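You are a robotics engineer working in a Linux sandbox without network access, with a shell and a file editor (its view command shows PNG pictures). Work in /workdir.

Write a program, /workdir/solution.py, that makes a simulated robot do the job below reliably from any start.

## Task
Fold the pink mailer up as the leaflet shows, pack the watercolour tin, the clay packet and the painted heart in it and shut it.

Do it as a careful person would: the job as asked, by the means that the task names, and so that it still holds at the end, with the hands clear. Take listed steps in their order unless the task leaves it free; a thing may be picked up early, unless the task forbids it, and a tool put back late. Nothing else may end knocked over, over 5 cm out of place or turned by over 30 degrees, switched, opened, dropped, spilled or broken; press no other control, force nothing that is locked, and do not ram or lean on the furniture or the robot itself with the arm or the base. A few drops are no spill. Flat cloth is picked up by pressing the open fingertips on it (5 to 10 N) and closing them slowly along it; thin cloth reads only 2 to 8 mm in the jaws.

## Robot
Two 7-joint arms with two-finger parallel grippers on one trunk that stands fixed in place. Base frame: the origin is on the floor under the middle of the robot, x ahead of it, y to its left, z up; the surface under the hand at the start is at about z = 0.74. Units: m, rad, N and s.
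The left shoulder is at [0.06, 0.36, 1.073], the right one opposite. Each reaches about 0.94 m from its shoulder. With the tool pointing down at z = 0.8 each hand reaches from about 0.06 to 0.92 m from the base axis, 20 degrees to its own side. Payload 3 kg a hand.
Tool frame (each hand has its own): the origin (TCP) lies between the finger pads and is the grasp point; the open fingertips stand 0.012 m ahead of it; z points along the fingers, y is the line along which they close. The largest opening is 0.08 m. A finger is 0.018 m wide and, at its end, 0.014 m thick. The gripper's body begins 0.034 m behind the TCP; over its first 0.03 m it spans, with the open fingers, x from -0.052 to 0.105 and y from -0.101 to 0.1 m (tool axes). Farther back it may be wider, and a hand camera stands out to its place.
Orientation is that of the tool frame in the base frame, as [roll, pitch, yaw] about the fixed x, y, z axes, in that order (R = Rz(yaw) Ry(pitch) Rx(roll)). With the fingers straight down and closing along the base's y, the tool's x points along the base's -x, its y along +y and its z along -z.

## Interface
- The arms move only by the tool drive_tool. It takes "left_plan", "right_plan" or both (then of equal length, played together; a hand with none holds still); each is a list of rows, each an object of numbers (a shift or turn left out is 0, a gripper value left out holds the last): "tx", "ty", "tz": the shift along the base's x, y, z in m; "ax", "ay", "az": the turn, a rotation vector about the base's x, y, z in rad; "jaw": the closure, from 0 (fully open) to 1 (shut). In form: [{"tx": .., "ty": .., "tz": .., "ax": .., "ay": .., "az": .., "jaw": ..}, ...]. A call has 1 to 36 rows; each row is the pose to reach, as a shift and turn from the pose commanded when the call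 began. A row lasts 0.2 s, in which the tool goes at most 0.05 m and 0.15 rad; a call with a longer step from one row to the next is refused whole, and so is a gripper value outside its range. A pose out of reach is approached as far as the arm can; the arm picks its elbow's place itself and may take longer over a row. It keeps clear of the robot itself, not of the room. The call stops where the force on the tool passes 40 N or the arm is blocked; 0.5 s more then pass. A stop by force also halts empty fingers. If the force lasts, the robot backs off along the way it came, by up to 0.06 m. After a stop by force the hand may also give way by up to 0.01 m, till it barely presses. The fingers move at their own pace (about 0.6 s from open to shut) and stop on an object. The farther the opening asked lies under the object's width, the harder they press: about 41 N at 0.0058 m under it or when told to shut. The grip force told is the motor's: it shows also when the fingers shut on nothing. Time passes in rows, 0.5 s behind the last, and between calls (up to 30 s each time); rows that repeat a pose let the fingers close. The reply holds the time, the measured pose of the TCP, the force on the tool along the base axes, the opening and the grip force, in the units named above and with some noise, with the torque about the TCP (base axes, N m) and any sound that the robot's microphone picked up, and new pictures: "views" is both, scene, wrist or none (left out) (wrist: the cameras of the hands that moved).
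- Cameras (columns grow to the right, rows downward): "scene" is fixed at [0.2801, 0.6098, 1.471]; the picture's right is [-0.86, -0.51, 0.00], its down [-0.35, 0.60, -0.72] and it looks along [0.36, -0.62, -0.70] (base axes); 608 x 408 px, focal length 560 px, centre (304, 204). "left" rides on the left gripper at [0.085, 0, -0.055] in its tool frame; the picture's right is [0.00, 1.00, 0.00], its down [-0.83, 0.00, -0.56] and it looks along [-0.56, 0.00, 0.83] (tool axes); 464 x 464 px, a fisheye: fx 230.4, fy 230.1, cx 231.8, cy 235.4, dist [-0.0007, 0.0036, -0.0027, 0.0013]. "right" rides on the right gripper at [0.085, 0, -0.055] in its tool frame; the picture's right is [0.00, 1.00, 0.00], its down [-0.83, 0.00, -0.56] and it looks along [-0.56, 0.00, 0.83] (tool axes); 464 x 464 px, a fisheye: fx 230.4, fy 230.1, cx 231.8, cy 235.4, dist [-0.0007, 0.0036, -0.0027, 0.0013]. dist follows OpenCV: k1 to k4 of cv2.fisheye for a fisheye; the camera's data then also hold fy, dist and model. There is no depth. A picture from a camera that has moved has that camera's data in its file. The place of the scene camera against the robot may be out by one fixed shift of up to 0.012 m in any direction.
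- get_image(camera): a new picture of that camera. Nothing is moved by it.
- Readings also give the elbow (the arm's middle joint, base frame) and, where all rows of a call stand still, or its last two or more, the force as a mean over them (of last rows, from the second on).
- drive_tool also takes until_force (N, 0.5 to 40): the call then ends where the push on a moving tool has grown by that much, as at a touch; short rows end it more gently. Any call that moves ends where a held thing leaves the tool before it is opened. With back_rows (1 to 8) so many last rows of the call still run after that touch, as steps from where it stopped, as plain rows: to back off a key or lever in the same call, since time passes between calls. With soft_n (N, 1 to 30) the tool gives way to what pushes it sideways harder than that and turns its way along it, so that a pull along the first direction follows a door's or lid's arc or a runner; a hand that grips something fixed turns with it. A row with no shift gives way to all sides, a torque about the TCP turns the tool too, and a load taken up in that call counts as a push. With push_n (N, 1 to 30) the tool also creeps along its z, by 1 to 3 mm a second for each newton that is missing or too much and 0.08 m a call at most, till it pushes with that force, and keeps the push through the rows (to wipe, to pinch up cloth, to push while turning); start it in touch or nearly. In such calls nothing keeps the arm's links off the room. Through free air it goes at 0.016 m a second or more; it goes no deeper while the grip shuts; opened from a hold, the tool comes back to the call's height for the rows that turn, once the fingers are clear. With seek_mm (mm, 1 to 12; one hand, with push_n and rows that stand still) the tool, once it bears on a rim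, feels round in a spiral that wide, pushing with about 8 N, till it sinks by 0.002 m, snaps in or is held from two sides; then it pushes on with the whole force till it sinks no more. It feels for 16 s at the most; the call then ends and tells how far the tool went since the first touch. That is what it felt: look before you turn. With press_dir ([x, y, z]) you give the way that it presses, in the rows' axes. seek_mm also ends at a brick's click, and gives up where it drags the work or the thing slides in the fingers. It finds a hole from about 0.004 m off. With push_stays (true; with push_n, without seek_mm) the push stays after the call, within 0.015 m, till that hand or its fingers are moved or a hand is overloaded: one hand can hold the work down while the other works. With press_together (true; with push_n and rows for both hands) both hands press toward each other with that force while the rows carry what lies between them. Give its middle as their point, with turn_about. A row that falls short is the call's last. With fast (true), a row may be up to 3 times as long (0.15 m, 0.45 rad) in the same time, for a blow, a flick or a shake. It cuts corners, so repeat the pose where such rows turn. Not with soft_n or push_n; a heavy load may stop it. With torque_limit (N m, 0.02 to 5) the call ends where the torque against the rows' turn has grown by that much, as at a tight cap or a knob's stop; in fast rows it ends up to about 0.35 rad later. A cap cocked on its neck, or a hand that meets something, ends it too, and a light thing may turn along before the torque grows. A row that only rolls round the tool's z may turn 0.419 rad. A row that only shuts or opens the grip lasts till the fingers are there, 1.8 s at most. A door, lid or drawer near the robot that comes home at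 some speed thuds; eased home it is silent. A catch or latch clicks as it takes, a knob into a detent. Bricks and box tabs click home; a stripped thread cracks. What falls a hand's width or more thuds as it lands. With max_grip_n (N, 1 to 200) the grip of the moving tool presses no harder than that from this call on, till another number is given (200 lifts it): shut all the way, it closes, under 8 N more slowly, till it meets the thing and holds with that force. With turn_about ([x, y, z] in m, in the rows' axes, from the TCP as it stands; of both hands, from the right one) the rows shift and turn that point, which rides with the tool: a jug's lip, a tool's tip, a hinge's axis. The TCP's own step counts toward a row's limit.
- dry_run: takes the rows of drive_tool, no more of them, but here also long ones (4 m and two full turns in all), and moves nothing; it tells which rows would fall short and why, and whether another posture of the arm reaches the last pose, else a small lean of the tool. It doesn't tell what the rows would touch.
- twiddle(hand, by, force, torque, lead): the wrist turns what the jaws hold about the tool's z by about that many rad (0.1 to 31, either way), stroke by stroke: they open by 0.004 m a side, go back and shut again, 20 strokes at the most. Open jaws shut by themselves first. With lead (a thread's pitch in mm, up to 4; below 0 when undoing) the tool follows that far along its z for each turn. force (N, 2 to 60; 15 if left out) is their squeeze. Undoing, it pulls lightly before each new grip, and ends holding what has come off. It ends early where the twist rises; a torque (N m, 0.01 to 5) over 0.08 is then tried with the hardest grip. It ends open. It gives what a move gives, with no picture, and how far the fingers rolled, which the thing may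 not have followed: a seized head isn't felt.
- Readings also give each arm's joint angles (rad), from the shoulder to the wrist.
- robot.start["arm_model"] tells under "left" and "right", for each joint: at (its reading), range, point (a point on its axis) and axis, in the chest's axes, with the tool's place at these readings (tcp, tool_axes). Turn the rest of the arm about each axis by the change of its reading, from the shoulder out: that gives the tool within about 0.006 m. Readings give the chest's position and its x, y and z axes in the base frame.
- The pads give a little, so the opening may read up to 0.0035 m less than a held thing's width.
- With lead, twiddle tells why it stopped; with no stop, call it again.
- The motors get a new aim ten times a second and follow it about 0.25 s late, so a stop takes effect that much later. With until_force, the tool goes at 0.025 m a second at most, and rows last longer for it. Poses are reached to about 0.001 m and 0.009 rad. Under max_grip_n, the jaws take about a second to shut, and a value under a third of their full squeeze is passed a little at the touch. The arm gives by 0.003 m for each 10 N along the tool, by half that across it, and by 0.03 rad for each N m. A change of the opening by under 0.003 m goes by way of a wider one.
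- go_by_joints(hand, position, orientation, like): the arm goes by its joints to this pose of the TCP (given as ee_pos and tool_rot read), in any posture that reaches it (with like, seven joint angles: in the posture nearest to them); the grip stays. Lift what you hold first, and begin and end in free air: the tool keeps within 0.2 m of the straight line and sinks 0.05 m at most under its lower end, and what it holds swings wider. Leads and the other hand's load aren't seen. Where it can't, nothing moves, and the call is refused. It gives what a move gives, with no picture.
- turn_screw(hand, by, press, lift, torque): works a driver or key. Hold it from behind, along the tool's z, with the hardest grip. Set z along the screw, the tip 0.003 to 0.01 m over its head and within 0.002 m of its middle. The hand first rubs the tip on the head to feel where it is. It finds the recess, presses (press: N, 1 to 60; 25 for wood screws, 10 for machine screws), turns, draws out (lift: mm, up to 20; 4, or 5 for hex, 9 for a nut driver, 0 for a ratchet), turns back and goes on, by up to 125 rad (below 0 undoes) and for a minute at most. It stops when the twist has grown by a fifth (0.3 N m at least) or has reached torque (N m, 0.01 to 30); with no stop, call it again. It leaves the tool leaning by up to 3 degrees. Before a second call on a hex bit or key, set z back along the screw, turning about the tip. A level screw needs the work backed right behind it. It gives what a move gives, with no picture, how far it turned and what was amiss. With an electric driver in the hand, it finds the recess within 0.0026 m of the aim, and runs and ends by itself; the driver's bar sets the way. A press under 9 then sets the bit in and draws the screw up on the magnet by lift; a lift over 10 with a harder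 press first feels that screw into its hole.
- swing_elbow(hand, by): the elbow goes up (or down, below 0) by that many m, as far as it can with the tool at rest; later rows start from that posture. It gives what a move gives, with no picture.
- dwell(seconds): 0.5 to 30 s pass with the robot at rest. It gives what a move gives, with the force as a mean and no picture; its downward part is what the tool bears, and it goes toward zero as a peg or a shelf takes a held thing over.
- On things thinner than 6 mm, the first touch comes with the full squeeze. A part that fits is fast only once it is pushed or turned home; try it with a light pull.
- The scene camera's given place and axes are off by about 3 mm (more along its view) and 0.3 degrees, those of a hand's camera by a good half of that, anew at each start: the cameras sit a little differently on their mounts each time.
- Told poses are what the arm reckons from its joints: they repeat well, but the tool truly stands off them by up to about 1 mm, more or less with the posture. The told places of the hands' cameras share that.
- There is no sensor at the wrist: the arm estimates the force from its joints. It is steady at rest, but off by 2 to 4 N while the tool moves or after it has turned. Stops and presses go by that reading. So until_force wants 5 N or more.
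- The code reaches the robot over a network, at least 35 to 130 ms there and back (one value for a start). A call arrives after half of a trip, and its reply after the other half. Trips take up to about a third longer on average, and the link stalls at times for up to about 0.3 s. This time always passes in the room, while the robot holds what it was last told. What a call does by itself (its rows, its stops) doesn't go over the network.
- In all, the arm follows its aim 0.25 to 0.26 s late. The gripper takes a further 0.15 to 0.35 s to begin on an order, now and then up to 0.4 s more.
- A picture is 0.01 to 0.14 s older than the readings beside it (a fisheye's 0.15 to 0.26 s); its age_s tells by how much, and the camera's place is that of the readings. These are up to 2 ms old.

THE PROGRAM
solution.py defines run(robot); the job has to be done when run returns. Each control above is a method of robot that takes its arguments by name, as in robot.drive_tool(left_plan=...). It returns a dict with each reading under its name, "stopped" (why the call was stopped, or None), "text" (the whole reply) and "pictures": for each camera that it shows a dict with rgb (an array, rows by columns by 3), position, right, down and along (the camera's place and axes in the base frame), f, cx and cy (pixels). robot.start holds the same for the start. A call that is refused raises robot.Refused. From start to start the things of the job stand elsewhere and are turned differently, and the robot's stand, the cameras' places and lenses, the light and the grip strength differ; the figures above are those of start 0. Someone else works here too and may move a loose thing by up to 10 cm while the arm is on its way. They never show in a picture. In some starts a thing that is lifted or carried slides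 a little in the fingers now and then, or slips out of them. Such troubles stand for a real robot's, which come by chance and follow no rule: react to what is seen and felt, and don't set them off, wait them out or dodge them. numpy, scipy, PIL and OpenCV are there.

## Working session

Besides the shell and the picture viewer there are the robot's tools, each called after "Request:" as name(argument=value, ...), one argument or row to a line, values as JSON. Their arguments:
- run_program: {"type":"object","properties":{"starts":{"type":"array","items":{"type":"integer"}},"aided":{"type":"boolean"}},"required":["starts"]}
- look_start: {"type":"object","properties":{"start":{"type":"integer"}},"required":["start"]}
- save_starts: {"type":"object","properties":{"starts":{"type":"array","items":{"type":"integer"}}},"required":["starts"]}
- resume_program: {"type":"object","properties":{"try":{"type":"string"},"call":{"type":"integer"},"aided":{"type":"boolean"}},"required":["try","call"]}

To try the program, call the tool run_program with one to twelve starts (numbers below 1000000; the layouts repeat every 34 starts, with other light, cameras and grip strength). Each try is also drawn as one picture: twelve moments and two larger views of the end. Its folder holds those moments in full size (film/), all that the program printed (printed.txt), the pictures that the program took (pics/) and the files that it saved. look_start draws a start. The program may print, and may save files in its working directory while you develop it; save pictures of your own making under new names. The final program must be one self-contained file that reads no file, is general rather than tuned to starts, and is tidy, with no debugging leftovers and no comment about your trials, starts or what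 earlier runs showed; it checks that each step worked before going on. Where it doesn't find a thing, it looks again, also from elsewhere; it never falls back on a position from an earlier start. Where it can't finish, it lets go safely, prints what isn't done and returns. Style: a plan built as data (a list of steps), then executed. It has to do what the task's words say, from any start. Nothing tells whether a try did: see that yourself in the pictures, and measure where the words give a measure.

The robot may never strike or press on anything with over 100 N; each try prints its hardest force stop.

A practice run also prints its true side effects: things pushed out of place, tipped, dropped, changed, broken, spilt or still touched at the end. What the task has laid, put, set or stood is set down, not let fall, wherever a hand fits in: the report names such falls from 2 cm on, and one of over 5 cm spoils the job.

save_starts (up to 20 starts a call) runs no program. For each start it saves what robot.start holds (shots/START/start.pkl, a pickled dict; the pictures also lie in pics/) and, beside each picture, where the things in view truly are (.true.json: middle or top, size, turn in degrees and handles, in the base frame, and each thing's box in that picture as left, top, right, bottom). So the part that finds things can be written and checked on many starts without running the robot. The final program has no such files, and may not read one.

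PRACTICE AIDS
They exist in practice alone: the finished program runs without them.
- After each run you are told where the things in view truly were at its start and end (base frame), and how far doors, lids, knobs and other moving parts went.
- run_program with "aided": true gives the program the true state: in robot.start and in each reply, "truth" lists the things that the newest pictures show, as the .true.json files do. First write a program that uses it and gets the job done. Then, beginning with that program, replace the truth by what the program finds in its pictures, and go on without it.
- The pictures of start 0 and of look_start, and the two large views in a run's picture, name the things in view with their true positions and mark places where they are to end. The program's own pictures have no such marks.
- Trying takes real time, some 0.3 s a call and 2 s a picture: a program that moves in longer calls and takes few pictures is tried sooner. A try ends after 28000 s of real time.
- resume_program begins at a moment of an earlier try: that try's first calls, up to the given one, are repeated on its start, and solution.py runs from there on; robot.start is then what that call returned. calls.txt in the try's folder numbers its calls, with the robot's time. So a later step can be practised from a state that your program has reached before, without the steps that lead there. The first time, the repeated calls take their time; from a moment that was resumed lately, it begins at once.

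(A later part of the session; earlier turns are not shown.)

```bash
cd /workdir && wc -l src/*.py && cat src/mk.sh && cat src/d_steps.py
```

```text
   40 src/a_head.py
  352 src/b_vision.py
  231 src/c_arms.py
  593 src/d_steps.py
   72 src/e_plan.py
   82 src/f_dev.py
 1370 total
#!/bin/bash
# mk.sh USE_TRUTH TRIES LAST [run step]
cd /workdir/src; cat a_head.py b_vision.py c_arms.py d_steps.py e_plan.py f_dev.py > ../solution.py
echo "USE_TRUTH=$1; TRIES=$2; LAST=$3; RESUME=None" >> ../solution.py
if [ -n "$4" ]; then python - $4 $5 <<'P'
import sys
for l in open(f'/workdir/runs/{sys.argv[1]}/state.txt'):
    s=eval(l)
    if s[1]==int(sys.argv[2]): open('/workdir/solution.py','a').write(f'RESUME={s[1:]!r}\n'); print('call',s[0]); break
P
fi
# ---------------------------------------------------------------- getting ready

PLACE_SPREAD = {'x': 20, 'y': 20, 'floor': 10}
RIGHT_SHOULDER = np.array([60, -360, 0])


def survey(job):
    """Finds the blank, the table's edge and the gifts, and how the cameras sit on the hands."""
    arms = job.arms
    arms.move(**{side: arms.shifted(side, Z * max(0, 300 - arms.tip(side)[2])) for side in SIDE}, free=True)
    views = arms.views(FLAT)
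    shape, agreement = refine(views, find_blank(views, FLAT), PLACE_SPREAD)
    if agreement < 0.6:
        arms.move(**{side: arms.shifted(side, [-40, 60 * s, 40]) for side, s in SIDE.items()}, free=True)
        raise Trouble('the blank is not in view')
    job.believe(shape)
    views = []
    for height, yaw in ((250, 10), (150, 140), (190, 70)):
        job.stand_back(height, yaw)
        views += arms.views(shape)
    shape, agreement = refine(views, shape, {**PLACE_SPREAD, **MOUNT_SPREAD})
    require(agreement > 0.75, 'the views of the blank disagree')
    job.believe(shape)
    job.table_edge = find_table_edge(views, shape)
    require(job.table_edge is not None, "the table's edge is not in view")
    for name in ('tin', 'heart'):
        score, x, y, _ = find_gift(views[1], name, (shape['x'] + 30, shape['y'] - 370), BOARD_HEIGHT + GIFT_HEIGHT, 220)
        job.gifts[name] = np.array([x, y]) if score > SURE[name] else seek_gift(job, name)[0]
    job.gifts['clay'] = (job.gifts['tin'] + job.gifts['heart']) / 2


def work_place(job):
    """Where the front wall overhangs the table's edge and the right hand has room beside the gifts."""
    y = max(120, *(place[1] + 375 for place in job.gifts.values()))
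    run_up = 1.6 * abs(job.shape['floor']) + 0.1 * abs(y - job.shape['y'])
    return np.array([np.clip(min(520, job.shape['x'] - run_up), job.table_edge + 68, job.table_edge + 96), y, 0])


def slide_to_edge(job):
    """A fingertip in the nook behind each side flap slides the blank along the table."""
    arms = job.arms

    def nook(s, clear, z):
        return np.array([54 + clear, s * (150 + clear), z])

    def finger(s, point, heading=np.eye(3)):
        return pose(point, heading @ attitude(0, lean * (s < 0), 180), 0, TIP + FLANK)

    for _ in range(3):
        before = arms.origin
        lean = np.interp(np.linalg.norm(before + arms.axes @ nook(-1, 10, 0) - RIGHT_SHOULDER), [760, 850], [0, 28])
        arms.move(**both(lambda s: finger(s, nook(s, 10, 70))), free=True)
        require(job.fit(arms.views(job.shape), {}) > 0.5, 'the blank is no longer under the hands')
        if np.linalg.norm(arms.origin - before) < 5:
            break
    arms.move(**both(lambda s: [finger(s, nook(s, 9, z)) for z in (30, 10, 4)]), free=True)
    arms.move(**both(lambda s: finger(s, nook(s, 9, -1.5))), pace=0.7)
    level = {s: arms.tip(side, TIP + FLANK)[2] + 0.7 for side, s in SIDE.items()}
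    goal, square = arms.local(work_place(job)), arms.axes.T
    arms.move(**both(lambda s: [finger(s, nook(s, clear, level[s])) for clear in (9, 9, 0)]
                     + [finger(s, goal + square @ nook(s, 0, level[s]), square)]), pace=5)
    arms.move(**{side: [arms.shifted(side, [6, 6 * s, z]) for z in (3, 80)] for side, s in SIDE.items()}, free=True)
    job.look()
    require(55 < job.shape['x'] - job.table_edge < 104 and abs(job.shape['floor']) < 6
            and job.shape['y'] > work_place(job)[1] - 20, "the blank is not at the table's edge")


def hold_down(arms, side, x, y, R, force, approach=((0, 80), (0, 40), (0, 14))):
    """Presses the card on the table with the open fingertips; `approach` gives x offsets and heights on the way down."""
    arms.go(side, [pose([x + offset, y, z], R, OPEN) for offset, z in approach], free=True)
    unloaded = arms.force(side)
    arms.go(side, pose([x, y, 2.5], R), pace=3.5)
    for _ in range(2):
        push = arms.force(side) - unloaded
        arms.go(side, arms.shifted(side, [*push[:2] / 4, -np.clip(force - push[2], -9, 9) / STIFFNESS]), pace=3)


def lift_off(arms, side):
    arms.go(side, [arms.shifted(side, z * Z) for z in (5, 10, 15, 40, 85)], free=True)


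# ---------------------------------------------------------------- front and back walls

def scoop(hinge, radius, angle, lean, depth=18, roll=0):
    """The right finger's side under the overhanging edge, which swings about a hinge; the tip stands `depth` beyond it."""
    point = [hinge - radius * cosd(angle) - HALF_CARD * sind(angle), -72, HALF_CARD + radius * sind(angle) - HALF_CARD * cosd(angle)]
    return pose(point, attitude(180, lean, 180) @ turn(X, roll), 0, TIP + FLANK - depth * Z)


def start_creases(job):
    """Lifts the overhanging edge: first with the back wall held down, then with the floor held down."""
    arms = job.arms

    def floor_at(a):
        return scoop(54, 171.5, a, 40 - 0.1 * a, roll=np.interp(a, [8, 44], [0, 22]))

    def wall_at(a):
        return scoop(-54, 64.5 + 0.04 * a * (a < 50), a, np.interp(a, [0, 70], [40, 25]))

    arms.move(left=pose([90, 70, 110], attitude(180, 12), OPEN), right=pose([-90, -200, 120], attitude(110), 0), free=True)
    hold_down(arms, 'left', 90, 70, attitude(180, 12), 15)
    arms.go('right', [pose([-140, -85, 80], attitude(170, 15, 180), 0), scoop(54, 195, 0, 40)], free=True)
    arms.go('right', [scoop(54, r, 0, 40) for r in (187, 179, 172)] + [floor_at(a) for a in [*range(4, 65, 4), 66, 66, 66]], pace=12)
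    arms.go('right', [floor_at(a) for a in range(60, -1, -6)] + [scoop(54, 180, 0, 40)], pace=20)
    lift_off(arms, 'left')
    arms.go('left', pose([18, 65, 100], attitude(180, 15)), free=True)
    hold_down(arms, 'left', 18, 65, attitude(180, 15), 22, [(0, 80), (0, 40), (0, 30)])
    arms.go('right', [wall_at(a) for a in range(0, 76, 5)] + [scoop(-54, 47, 80, 25, 0)] + [scoop(-54, 50, 92, 25, 0)] * 3, pace=8)
    arms.go('right', [scoop(-54, r, a, 25, 0) for r, a in ((50, 70), (50, 55), (75, 35))], pace=15)
    arms.go('right', pose([-130, -130, 110], attitude(160, 10, 180)), free=True)
    lift_off(arms, 'left')


def hold_flap(job, side):
    """Holds a side flap down; if the blank has rocked backward, the fingers follow the arc in which it comes down."""
    s, radius = SIDE[side], 101
    risen = radius * sind(job.shape['tipped'])
    arc = [(radius - np.sqrt(radius ** 2 - min(z, risen) ** 2), z) for z in (80, 55, 44, 34, 24, 14)]
    hold_down(job.arms, side, 0, s * 178, camera_out(s, 15), 24, arc)


def raise_front(job):
    """Bends the front wall well past upright, so that it springs back to nearly upright."""
    arms = job.arms

    def finger(x, z):
        return pose([x, -55, z], camera_out(1, 20), 0, TIP + FLANK + 13 * Y)

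    def wall_at(a):
        return finger(-54 - 50 * cosd(a) - HALF_CARD * sind(a), HALF_CARD + 50 * sind(a) - HALF_CARD * cosd(a))

    hold_flap(job, 'right')
    arms.go('left', [finger(-90, 100), finger(-120, 70), finger(-120, 45), finger(-118, 22)], free=True)
    arms.go('left', [finger(-104, 24), finger(-88, 36), finger(-72, 45)] + [wall_at(a) for a in range(90, 146, 5)], pace=8)
    arms.wait(10)
    arms.go('left', [wall_at(a) for a in range(135, 69, -10)] + [finger(-95, 50)], pace=15)
    arms.go('left', [finger(-100, 90), pose([-40, 150, 130], camera_out(1, 20))], free=True)
    lift_off(arms, 'right')


def raise_back(job):
    """Sweeps back wall, lid and tuck over together from their far end."""
    arms = job.arms

    def finger(x, z, lean=0, y=40):
        return pose([x, y, z], attitude(0, lean, 180), 0, TIP + FLANK)

    def under_edge(a, inset=3):
        return finger(56 + (226 - inset) * cosd(a) + HALF_CARD * sind(a), 226 * sind(a) - 25, np.interp(a, [20, 60], [6, 0]))

    def on_face(a):
        return finger(54 + 203 * cosd(a) + HALF_CARD * sind(a), HALF_CARD + 203 * sind(a) - HALF_CARD * cosd(a),
                      np.interp(a, [110, 140], [0, -15]))

    first = max(job.shape['back'] - 3, 15)
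    hold_flap(job, 'right')
    arms.go('left', [pose([150, 200, 200], attitude(-45), 0), finger(280, 135, 10), under_edge(first, -8)], free=True)
    arms.go('left', [under_edge(a) for a in np.arange(first, 91, 5)] + [on_face(a) for a in [*range(95, 141, 5), 143]], pace=21)
    arms.wait(10)
    arms.go('left', [on_face(a) for a in range(130, 89, -10)]
            + [under_edge(80), under_edge(70), finger(130, 260), finger(60, 270, y=220)], free=True)
    lift_off(arms, 'right')


# ---------------------------------------------------------------- ears and side walls

def fold_ears(job, side):
    """Starts each ear with one finger, then closes the jaws on both and pushes them into the box."""
    arms, s = job.arms, SIDE[side]
    R = camera_in(s, 50)

    def one(end, inward, y, z=23):
        opening = 62 - inward
        return pose([end * (56 - inward - opening / 2), s * y, z], R, opening, TIP + FLANK)

    def two(inward, y, z=23):
        return pose([0, s * y, z], R, 112 - 2 * inward, TIP + FLANK)

    above = pose([-20, s * 210, 130], attitude(0, 20, 90 * s), 76)
    arms.move(**{side: above, OTHER[side]: pose([0, -s * 178, 80], camera_out(-s, 15))}, free=True)
    hold_flap(job, OTHER[side])
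    arms.go(side, one(1, -14, 180, 80), free=True)
    for end in (1, -1):
        arms.go(side, [one(end, -14, 150), one(end, -14, 127)], pace=20, free=True)
        arms.go(side, [one(end, *place) for place in ((5, 127), (21, 122), (21, 122), (32, 113), (39, 101))], pace=8)
        arms.go(side, [one(end, 32, 118), one(end, 16, 135), one(end, 16, 150)], pace=20)
    arms.go(side, [two(16, 150), two(16, 122)], pace=20, free=True)
    arms.go(side, [two(21, 121), two(32, 113), two(39, 100), two(38, 80), two(38, 80), two(42, 64)], pace=8)
    arms.wait(8)
    arms.go(side, [two(42, 110), two(42, 150, 40)], pace=20, free=True)
    view, = arms.views(job.shape, [side])
    for ear in (f'{side} front ear', f'{side} back ear'):
        job.shape[ear] = hinge_by_edges(view, job.shape, ear)
    arms.go(side, [two(42, 190, 90), above], free=True)
    lift_off(arms, OTHER[side])


def on_front_wall(s, angle, opening, height=45, roll=0, sink=0):
    """Jaws astride the front wall near one end; `roll` tips the whole blank toward that end."""
    rolled, fulcrum = turn(X, -s * roll), s * 110 * Y
    point = np.array([-54 - height * cosd(angle), s * 55, HALF_CARD + height * sind(angle) - sink])
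    return pose(fulcrum + rolled @ (point - fulcrum), rolled @ turn(Y, angle - 90) @ camera_out(s, 25), opening)


WALL_X = -8  # where the hand works on a side wall, clear of the lid


def flap_arc(angle, radius=112):
    return 88.2 + radius * cosd(angle), radius * sind(angle)


def inner_finger(s, y, z, lean, opening=0, face=FINGER):
    """The finger nearer the box's middle, with its back (or, with face 0, its pad) at y, z."""
    return pose([WALL_X, s * y, z], attitude(0, lean, 90 * s), opening, TIP - s * (opening / 2 + face) * Y)


def raise_side(job, side):
    """With the front wall held upright by the other hand, gets under the flap, stands it up and bends it over the ears."""
    arms, s, other = job.arms, SIDE[side], OTHER[side]
    front = job.shape['front']

    def under(y, z):
        return pose([WALL_X, s * y, z], camera_in(s, 50), 0, TIP + FLANK)

    arms.move(**{other: on_front_wall(-s, front, 36, 110), side: pose([0, s * 230, 130], attitude(0, 20, 90 * s), 0)}, free=True)
    arms.move(**{other: on_front_wall(-s, front, 36), side: under(232, 70)}, free=True)
    arms.go(other, [on_front_wall(-s, front, opening) for opening in (26, 16, 8, 0, 0)])
    require(1 < arms.gap(other) < 6, 'the fingers missed the front wall')
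    arms.move(**{other: [on_front_wall(-s, a, 0, sink=1) for a in np.linspace(front, 87, 4)]
                 + [on_front_wall(-s, 87, 0, roll=roll) for roll in range(1, 8)], side: [under(232, 70)] * 10 + [under(232, 22)]}, pace=20)
    arms.go(side, under(204, 22), pace=10)
    arms.go(other, [on_front_wall(-s, 87, 0, roll=roll, sink=1) for roll in (6, 4, 2, 0)])
    arms.go(side, [under(*flap_arc(a)) for a in range(15, 76, 6)], pace=15)
    arms.go(side, [under(*flap_arc(60)), under(*flap_arc(45)), under(230, 90), inner_finger(s, 215, 70, 45)], pace=25)
    arms.go(side, [inner_finger(s, *flap_arc(a, np.interp(a, [54, 90], [112, 100])), 45, np.interp(a, [48, 84], [0, 74]))
                   for a in range(30, 91, 6)], pace=15)
    arms.go(side, [inner_finger(s, y, 99, 45, opening) for y, opening in ((84, 70), (78, 66), (72, 62), (65, 58), (52, 58))], pace=7)
    arms.go(side, inner_finger(s, 48, 81, 45, 62, face=0), pace=8)


def press_home(arms, side):
    """Presses the palm on a wall's top until the wall bears the whole force and sinks no more."""
    def press(force, rows):
        deeper = np.clip((force - arms.force(side)[2]) / STIFFNESS, 0, 5)
        arms.go(side, [arms.shifted(side, -deeper * Z)] * rows, pace=1.5, may_stop=True)

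    press(24, 3)
    press(29, 3)
    for _ in range(8):
        height = arms.tip(side)[2]
        press(32, 20)
        if arms.force(side)[2] > 29 and height - arms.tip(side)[2] < 0.15:
            return


def lock_side(arms, side):
    """Rolls the inner wall down between the jaws, squeezes the double wall and presses its tabs into the floor."""
    s = SIDE[side]

    def rolling(slope, reach, lean):
        y, z = 81.3 - reach * cosd(slope) - HALF_CARD * sind(slope), 64.5 - reach * sind(slope) + HALF_CARD * cosd(slope)
        return inner_finger(s, y, z, lean, (91 - y) / cosd(lean), face=0)

    def nipping(width, lean, opening):
        return pose([WALL_X, s * 89.7, 27], attitude(0, lean, 90 * s), opening, TIP + s * width / 2 * Y)

    def astride(z, opening=0):
        return pose([WALL_X, s * 84.7, z], DOWN, opening)

    arms.clicks = 0
    arms.go(side, [rolling(-10, 38, 40), rolling(0, 38, 40)]
            + [rolling(slope, 36, lean) for slope, lean in ((10, 35), (20, 30), (25, 20), (35, 15), (45, 10), (55, 5))], pace=8)
    arms.go(side, [rolling(62, 38, 0), rolling(68, 39, 0), rolling(73, 40, 0)], pace=5)
    for _ in range(3):
        arms.go(side, [nipping(width, lean, width) for width, lean in ((19, 2), (16, 4), (13, 6))], pace=5, max_grip_n=200)
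        for _ in range(4):
            arms.go(side, [nipping(10, lean, 0) for lean in (7, 7, 7, 7, 3, 0)], pace=5, may_stop=True)
            if arms.gap(side) < 10.5:
                break
        require(arms.gap(side) > 7, 'the wall is not between the fingers')
< truncated lines 300-325 >
...pace=8)
    lock_side(arms, side)
    arms.go(other, [arms.shifted(other, shift) for shift in ([30, 0, 0], [30, 0, 60], [-80, s * 150, 60])], pace=25, free=True)


def release_front_wall(arms, side):
    s = SIDE[side]
    arms.go(side, [on_front_wall(s, 87, opening) for opening in (10, 20, 30, 36, 36)] + [on_front_wall(s, 84, 36, 110)],
            pace=25, free=True)


# ---------------------------------------------------------------- packing

PAD_RANGE = 50  # how far from the box's middle the pads of an upright hand can go


def bring_within_reach(job):
    """Pushes the box to the right if it stands too far over for the right arm."""
    arms = job.arms
    farthest = min(215, RIGHT_SHOULDER[1] + np.sqrt(728 ** 2 - (job.shape['x'] - RIGHT_SHOULDER[0]) ** 2))
    if job.shape['y'] > farthest:
        def beside(y, z=25):
            return pose([0, y, z], camera_in(1, 55), 70, TIP + FLANK)

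        end = 90 - (job.shape['y'] - farthest + 20)
        arms.go('left', [pose([-20, 210, 130], attitude(0, 20, 90), 70), beside(170, 80), beside(110)], free=True)
        arms.go('left', beside(end), pace=8)
        arms.go('left', [beside(end + 20), beside(end + 90, 80), pose([-20, end + 130, 130], attitude(0, 20, 90))], free=True)
        x, y, _ = arms.origin + arms.axes[:, 1] * (end - 90)
        job.believe({**job.shape, 'x': x, 'y': y})
        job.look()
        require(job.shape['y'] < farthest, 'the box is too far to the left')


def seek_gift(job, name):
    """Looks for a gift where it first lay, then round about; gives its place and turn in the room and its ground's height."""
    arms = job.arms
    home = job.gifts.get(name, arms.origin[:2] + [60, -370])
    for centre in (home, arms.origin[:2] + [20, -220], arms.origin[:2] + [160, -280], home - [60, 60]):
        for height in (150, 100):
            x, y, z = arms.local(np.array([*centre, height]))
            arms.go('right', pose([x, min(y + 30, -195), z], attitude(90), 66), free=True)
            view, = arms.views(job.shape, ['right'])
            score, *place, _ = find_gift(view, name, centre, BOARD_HEIGHT + GIFT_HEIGHT, 130)
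            if score > SURE[name] and np.linalg.norm(place - centre) < 70:
                ground = ground_under(view, place)
                _, *place, angle = find_gift(view, name, place, ground + GIFT_HEIGHT, 20)
                return place, angle, ground
            if score > 0.85 * SURE[name]:
                centre = np.array(place)
    raise Trouble(f'the {name} is not to be found')


def across(job, place, angle, z, opening, overhang=0, lean=0):
    """The right hand's pose with its jaws across a gift's width."""
    yaw = (angle - job.shape['floor'] + 135) % 180 - 45
    return pose(job.arms.local(np.array([*place, z])), attitude(yaw, lean, yaw + 180), opening, TIP - overhang * X)


def clear_of_box(place, R, _):
    """Whether the right hand's body and camera keep off the box and off the wing that stands out from its lid."""
    body = [(x, y, z) for x in (-22, 22) for y in range(-105, 106, 15) for z in (-34, -68, -103)]
    x, y, z = (place + np.array(body + [(-52, 0, -44), (105, 0, -50)]) @ R.T).T
    return not np.any((abs(x) < 66) & (y > -98) & (z < 74) | (abs(x - 64) < 22) & (y > -np.interp(z, [66, 110], [98, 138])))


def close_on(arms, name, grip, ground, span):
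    """Takes a gift by its upper half, to hang below the fingertips; False if a finger lands on its neighbour."""
    opening = min(span + 12, OPEN)
    arms.go('right', grip(ground + 22, opening), pace=10, free=True)
    arms.go('right', grip(ground + 8, opening), pace=5, free=True, until_force=9)
    if arms.tip('right')[2] > ground + 11:
        arms.go('right', grip(ground + 60, opening), pace=20, free=True)
        return False
    arms.go('right', [grip(ground + 8, 0)] * 3, max_grip_n=25)
    require(abs(arms.gap('right') - span) < 5, f'the fingers missed the {name}')
    arms.way_back = [grip(z, 0) for z in (90, ground + 14, ground + 9)]
    return True


def pick_up(job, name, overhang):
    """False if the hand has no room to take the gift across its width."""
    arms = job.arms
    place, angle, ground = seek_gift(job, name)

    def grip(z, opening):
        return across(job, place, angle, z, opening, overhang)

    if not clear_of_box(*grip(ground + 8, 66)):
        return False
    arms.go('right', [grip(150, 66), grip(ground + 44, 66)], free=True)
    view, = arms.views(job.shape, ['right'])
    score, *place, angle = match_gift(view, name, place, ground + GIFT_HEIGHT, 12, angle + np.arange(-8, 9, 2), 0.5)[0]
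    require(score > SURE[name], f'the {name} is no longer under the hand')
    if not close_on(arms, name, grip, ground, GIFT_SIZES[name][0]):
        return False
    job.lifted.add(name)
    arms.go('right', [grip(ground + 19, 0), grip(50, 0)], free=True)
    return True


def move_into_open(job, name):
    """Takes a gift that lies too near the box or another gift by its ends, or leaning away, and puts it back on the board."""
    arms = job.arms
    place, angle, ground = seek_gift(job, name)
    ways = [(ends, lean) for ends, lean in ((1, 0), (1, 25), (0, 25))
            if clear_of_box(*across(job, place, angle + 90 * ends, ground + 8, OPEN, lean=lean))]
    require(ways, f'the {name} lies too near the box')
    ends, lean = ways[0]
    goal = job.gifts[name] + [20, 0]

    def grip(z, opening, where=place):
        return across(job, where, angle + 90 * ends, z, opening, lean=lean)

    arms.go('right', [grip(150, OPEN, np.subtract(place, [0, 70])), grip(60, OPEN, np.subtract(place, [0, 15]))], free=True)
    require(close_on(arms, name, grip, ground, GIFT_SIZES[name][ends]), f'there is no room round the {name}')
    arms.go('right', [grip(40, 0), grip(40, 0, goal), grip(BOARD_HEIGHT + 14, 0, goal), grip(BOARD_HEIGHT + 8.5, 0, goal)], pace=25)
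    arms.way_back = None
    arms.go('right', [grip(BOARD_HEIGHT + 8.5, OPEN, goal)] * 4 + [grip(100, OPEN, goal)], free=True, max_grip_n=200)


def look_into_box(job):
    arms = job.arms
    beside = pose([WALL_X, -170, 130], DOWN, OPEN)
    arms.go('right', [beside] * bool(arms.tip('right')[1] < -100) + [pose([10, 0, 100], DOWN, OPEN)], pace=25, free=True)
    view, = arms.views(job.shape, ['right'])
    job.contents = box_contents(view, arms.origin, arms.axes)
    arms.go('right', beside, free=True)
    return job.contents


def berth(contents, width, stations):
    """The stations as planned if the floor at the first is free, else other free floor, else the top of the middlemost gift."""
    def room(y):
        return min((max(first - y, y - last) for first, last in contents.values()), default=np.inf) - width / 2

    if room(stations[0]) > 0:
        return stations
    limit = PAD_RANGE - width / 2
    y = max(np.linspace(-limit, limit, 61), key=room)
    return [y if room(y) > -2 else np.clip(min(map(np.mean, contents.values()), key=abs), -limit, limit)]


def slide_in_hand(job, name, top):
    """How far a held gift lies along the jaws from where its top should be, beyond what does no harm."""
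    arms = job.arms
    view, = arms.views(job.shape, ['right'])
    *meant, height = arms.origin + arms.axes @ top
    score, *seen, _ = match_gift(view, name, meant, height, 24, job.shape['floor'] + np.array([-90, 90]), 1)[0]
    slid = np.subtract(seen, meant) @ arms.axes[:2, 0] * (score > SURE[name])
    return np.clip(slid - np.clip(slid, -5, 5), -12, 20)


def pack(job, name, overhang, planned):
    """Lowers a gift into the box and leads it through stations along y; on the way it may push another gift aside."""
    arms, width, x = job.arms, GIFT_SIZES[name][0], WALL_X

    def beside_box(y, z):
        return pose([x, y, z], DOWN, 0)

    def in_box(y, z, opening=0):
        lean = 1.6 * max(0, width / 2 - y - PAD_RANGE)  # keeps the finger's root off the right wall
        return pose([x, y, z - 0.25 * lean], attitude(0, lean, 90), opening)

    if name in job.lifted and name in look_into_box(job):
        return
    if not pick_up(job, name, overhang):
        move_into_open(job, name)
        require(pick_up(job, name, overhang), f'there is no room to take the {name}')
    stations = berth(job.contents, width, planned)
    entry, slot = stations[0], stations[-1]
    arms.go('right', beside_box(-210, 50), free=True)
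    x -= slide_in_hand(job, name, [x + overhang, -210, 58])
    require(abs(arms.gap('right') - width) < 5, f'the {name} slipped in the fingers')
    arms.go('right', [beside_box(-140, 86), in_box(min(entry, -15), 86), in_box(entry, 52)], pace=32)
    arms.go('right', [in_box(entry, z) for z in (40, 29, 22.5)], pace=15, **({} if stations is planned else {'until_force': 8}))
    if slot != entry:
        arms.go('right', [in_box(y, 22.5) for y in stations[1:] for _ in range(3)], pace=4)
    arms.way_back = None
    arms.go('right', [arms.shifted('right', opening=width + 4)] * 3, max_grip_n=200)
    arms.go('right', in_box(slot, 100, width + 4), pace=25, free=True)
    require(name in look_into_box(job), f'the {name} is not to be seen in the box')


# ---------------------------------------------------------------- the lid

def lid_slope(shape):
    """How far the lid has come forward from upright."""
    return shape['lid'] + shape['back'] - 90


def on_lid(shape, slope, along, inward, y):
    """A point that goes with the lid: `along` it from its hinge and `inward` from its middle plane."""
    hinge = np.array([54 + 63 * cosd(shape['back']), y, HALF_CARD + 63 * sind(shape['back'])])
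    return hinge + turn(Y, -slope) @ [-inward, 0, along]


def fold_tuck(job):
    """The left hand holds the lid by its flat wing and the right one bends the tuck over."""
    arms, shape, slope = job.arms, job.shape, lid_slope(job.shape)

    def on_wing(opening, y=111, along=60):
        return pose(on_lid(shape, slope, along, 0, y), turn(Y, -slope) @ camera_out(1, 60), opening)

    def near_crease(along, inward, y=45, face=FINGER):
        return pose(on_lid(shape, slope, 105 + along, inward, y), camera_out(-1, 25), 0, TIP + FLANK + face * Y)

    def tuck_at(a):
        over = a + slope > 90
        reach = np.interp(a + slope, [0, 70, 110], [46, 50, 76]) - 2 * FINGER * over
        return near_crease(reach * cosd(a) + HALF_CARD * sind(a), reach * sind(a) - HALF_CARD * cosd(a), face=-FINGER if over else FINGER)

    arms.move(left=[pose([40, 230, 160], camera_out(1, 30), 50), on_wing(50, 160), on_wing(50)],
              right=[near_crease(100, 50, -150), near_crease(100, -20, 0), near_crease(50, -20)], free=True)
    arms.go('left', [on_wing(opening) for opening in (35, 20, 8, 0, 0)] + [on_wing(0, along=58.5)])
    require(1 < arms.gap('left') < 6, 'the fingers missed the wing')
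    arms.go('right', [tuck_at(a) for a in range(0, 136, 5)], pace=10)
    arms.wait(4)
    arms.go('right', [tuck_at(a) for a in (115, 100, 90)] + [near_crease(50, 65), near_crease(60, 65, -120)], pace=25, free=True)
    arms.go('left', [on_wing(30)] * 3 + [on_wing(30, 165, 70)], free=True)


def fold_wing(job, side):
    """The other hand clamps the lid across the folded tuck while this one bends the wing in."""
    arms, shape, slope = job.arms, job.shape, lid_slope(job.shape)
    s, other = SIDE[side], OTHER[side]

    def clamp(rise, opening, y=20):
        pitch = turn(Y, 0.6 * (90 - slope - shape['tuck']))
        return pose(on_lid(shape, slope, 105, 0, -s * y) + pitch @ [-28, 0, rise], pitch @ camera_out(-s, 25), opening)

    def finger(inward, y, along=68, face=0):
        return pose(on_lid(shape, slope, along, inward, s * y), camera_out(s, 60), 0, TIP - FLANK + s * face * Y)

    def wing_at(a):
        reach = np.interp(a, [0, 60, 105], [38, 42, 66]) - 2 * FINGER * (a > 90)
        return finger(reach * sind(a) - HALF_CARD * cosd(a), 77 + reach * cosd(a) + HALF_CARD * sind(a), face=FINGER if a > 90 else -FINGER)

    arms.move(**{other: [clamp(50, OPEN, 170), clamp(50, OPEN), clamp(-5, OPEN)],
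                 side: [finger(20, 190, 90), finger(-30, 170), finger(-30, 118)]}, free=True)
    arms.go(other, [clamp(-5, opening) for opening in (72, 64, 58, 53, 53, 53)] + [clamp(-7, 53)])
    require(arms.gap(other) > 54.5, 'the fingers missed the tuck')
    arms.go(side, [wing_at(a) for a in range(0, 131, 5)], pace=10)
    arms.wait(8)
    arms.go(side, [wing_at(110), wing_at(95), finger(44, 115, 75), finger(44, 150, 90)], pace=18, free=True)
    arms.go(other, [clamp(-5, OPEN)] * 3 + [clamp(50, OPEN, 40), clamp(55, OPEN, 170)], free=True)


def lower_lid(job):
    """A fingertip on each wing holds it in and swings the lid forward till the wings are in the box."""
    arms, upright = job.arms, lid_slope(job.shape)

    def on_wing(s, slope, y=73, along=80.5):
        shape = {**job.shape, 'back': np.interp(slope, [0, 30], [job.shape['back'], 90])}
        return pose(on_lid(shape, slope, along, 0, s * y), camera_out(s, 30), 0, TIP - FLANK)

    arms.move(**both(lambda s: [on_wing(s, 8, 130, 95), on_wing(s, 8, 110, 82)]), free=True)
    arms.move(**both(lambda s: [on_wing(s, upright + 4, 88, 82), on_wing(s, upright, 81, 82), on_wing(s, upright, 73, 82)]), pace=4)
    arms.move(**both(lambda s: [on_wing(s, a) for a in np.arange(upright, 67, 3)]))
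    arms.wait(6)
    arms.move(**both(lambda s: [on_wing(s, a) for a in range(62, 44, -4)] + [on_wing(s, 45, 90), on_wing(s, 35, 130)]), pace=15, free=True)


def shut_lid(job):
    """Squeezes tuck and lid together like a roof, leads the tuck in behind the front wall and presses the lid home."""
    arms, shape = job.arms, job.shape
    first = np.clip(lid_slope(shape) + 4, 36, 44)

    def roof(slope, tuck, slack=0, rise=0):
        front = on_lid(shape, slope, 105 + 44 * cosd(tuck) + HALF_CARD * sind(tuck), 44 * sind(tuck) - HALF_CARD * cosd(tuck), 0)
        span = on_lid(shape, slope, 53, -HALF_CARD, 0) - front
        return pose(front + span / 2 + rise * Z, attitude(90, np.degrees(np.arctan2(span[2], span[0])), 180), np.linalg.norm(span) + slack)

    def pressing(slope, opening, lean=0):
        return pose(on_lid(shape, slope, 53, -HALF_CARD, 0), attitude(90, lean, 180), opening, TIP - opening / 2 * Y)

    arms.go('right', [roof(first, 80, 10, rise) for rise in (90, 35)], free=True)
    arms.go('right', [roof(first, 80, 10), roof(first, 80)], pace=6)
    arms.go('right', [roof(first + k, tuck) for k, tuck in ((1, 88), (2, 96), (2, 96), (3, 104), (4, 112), (4, 118))])
    arms.go('right', [roof(slope, 118) for slope in np.linspace(first + 5, 64, 10)])
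    arms.go('right', [pressing(66, 52, 18), pressing(68, 52, 9), pressing(70, 52), pressing(74, 53), pressing(78, 56)]
            + [pressing(slope, 60) for slope in (82, 84, 86, 88, 90, 91, 92, 93, 94, 95, 95, 95)])
    arms.wait(20)
    proud = arms.tip('right')[2] - on_lid(shape, 90, 53, -HALF_CARD, 0)[2]
    arms.go('right', [arms.shifted('right', z * Z) for z in (5, 12, 25, 45, 110)], free=True)
    require(proud < 1.5, 'the lid does not go home')
```

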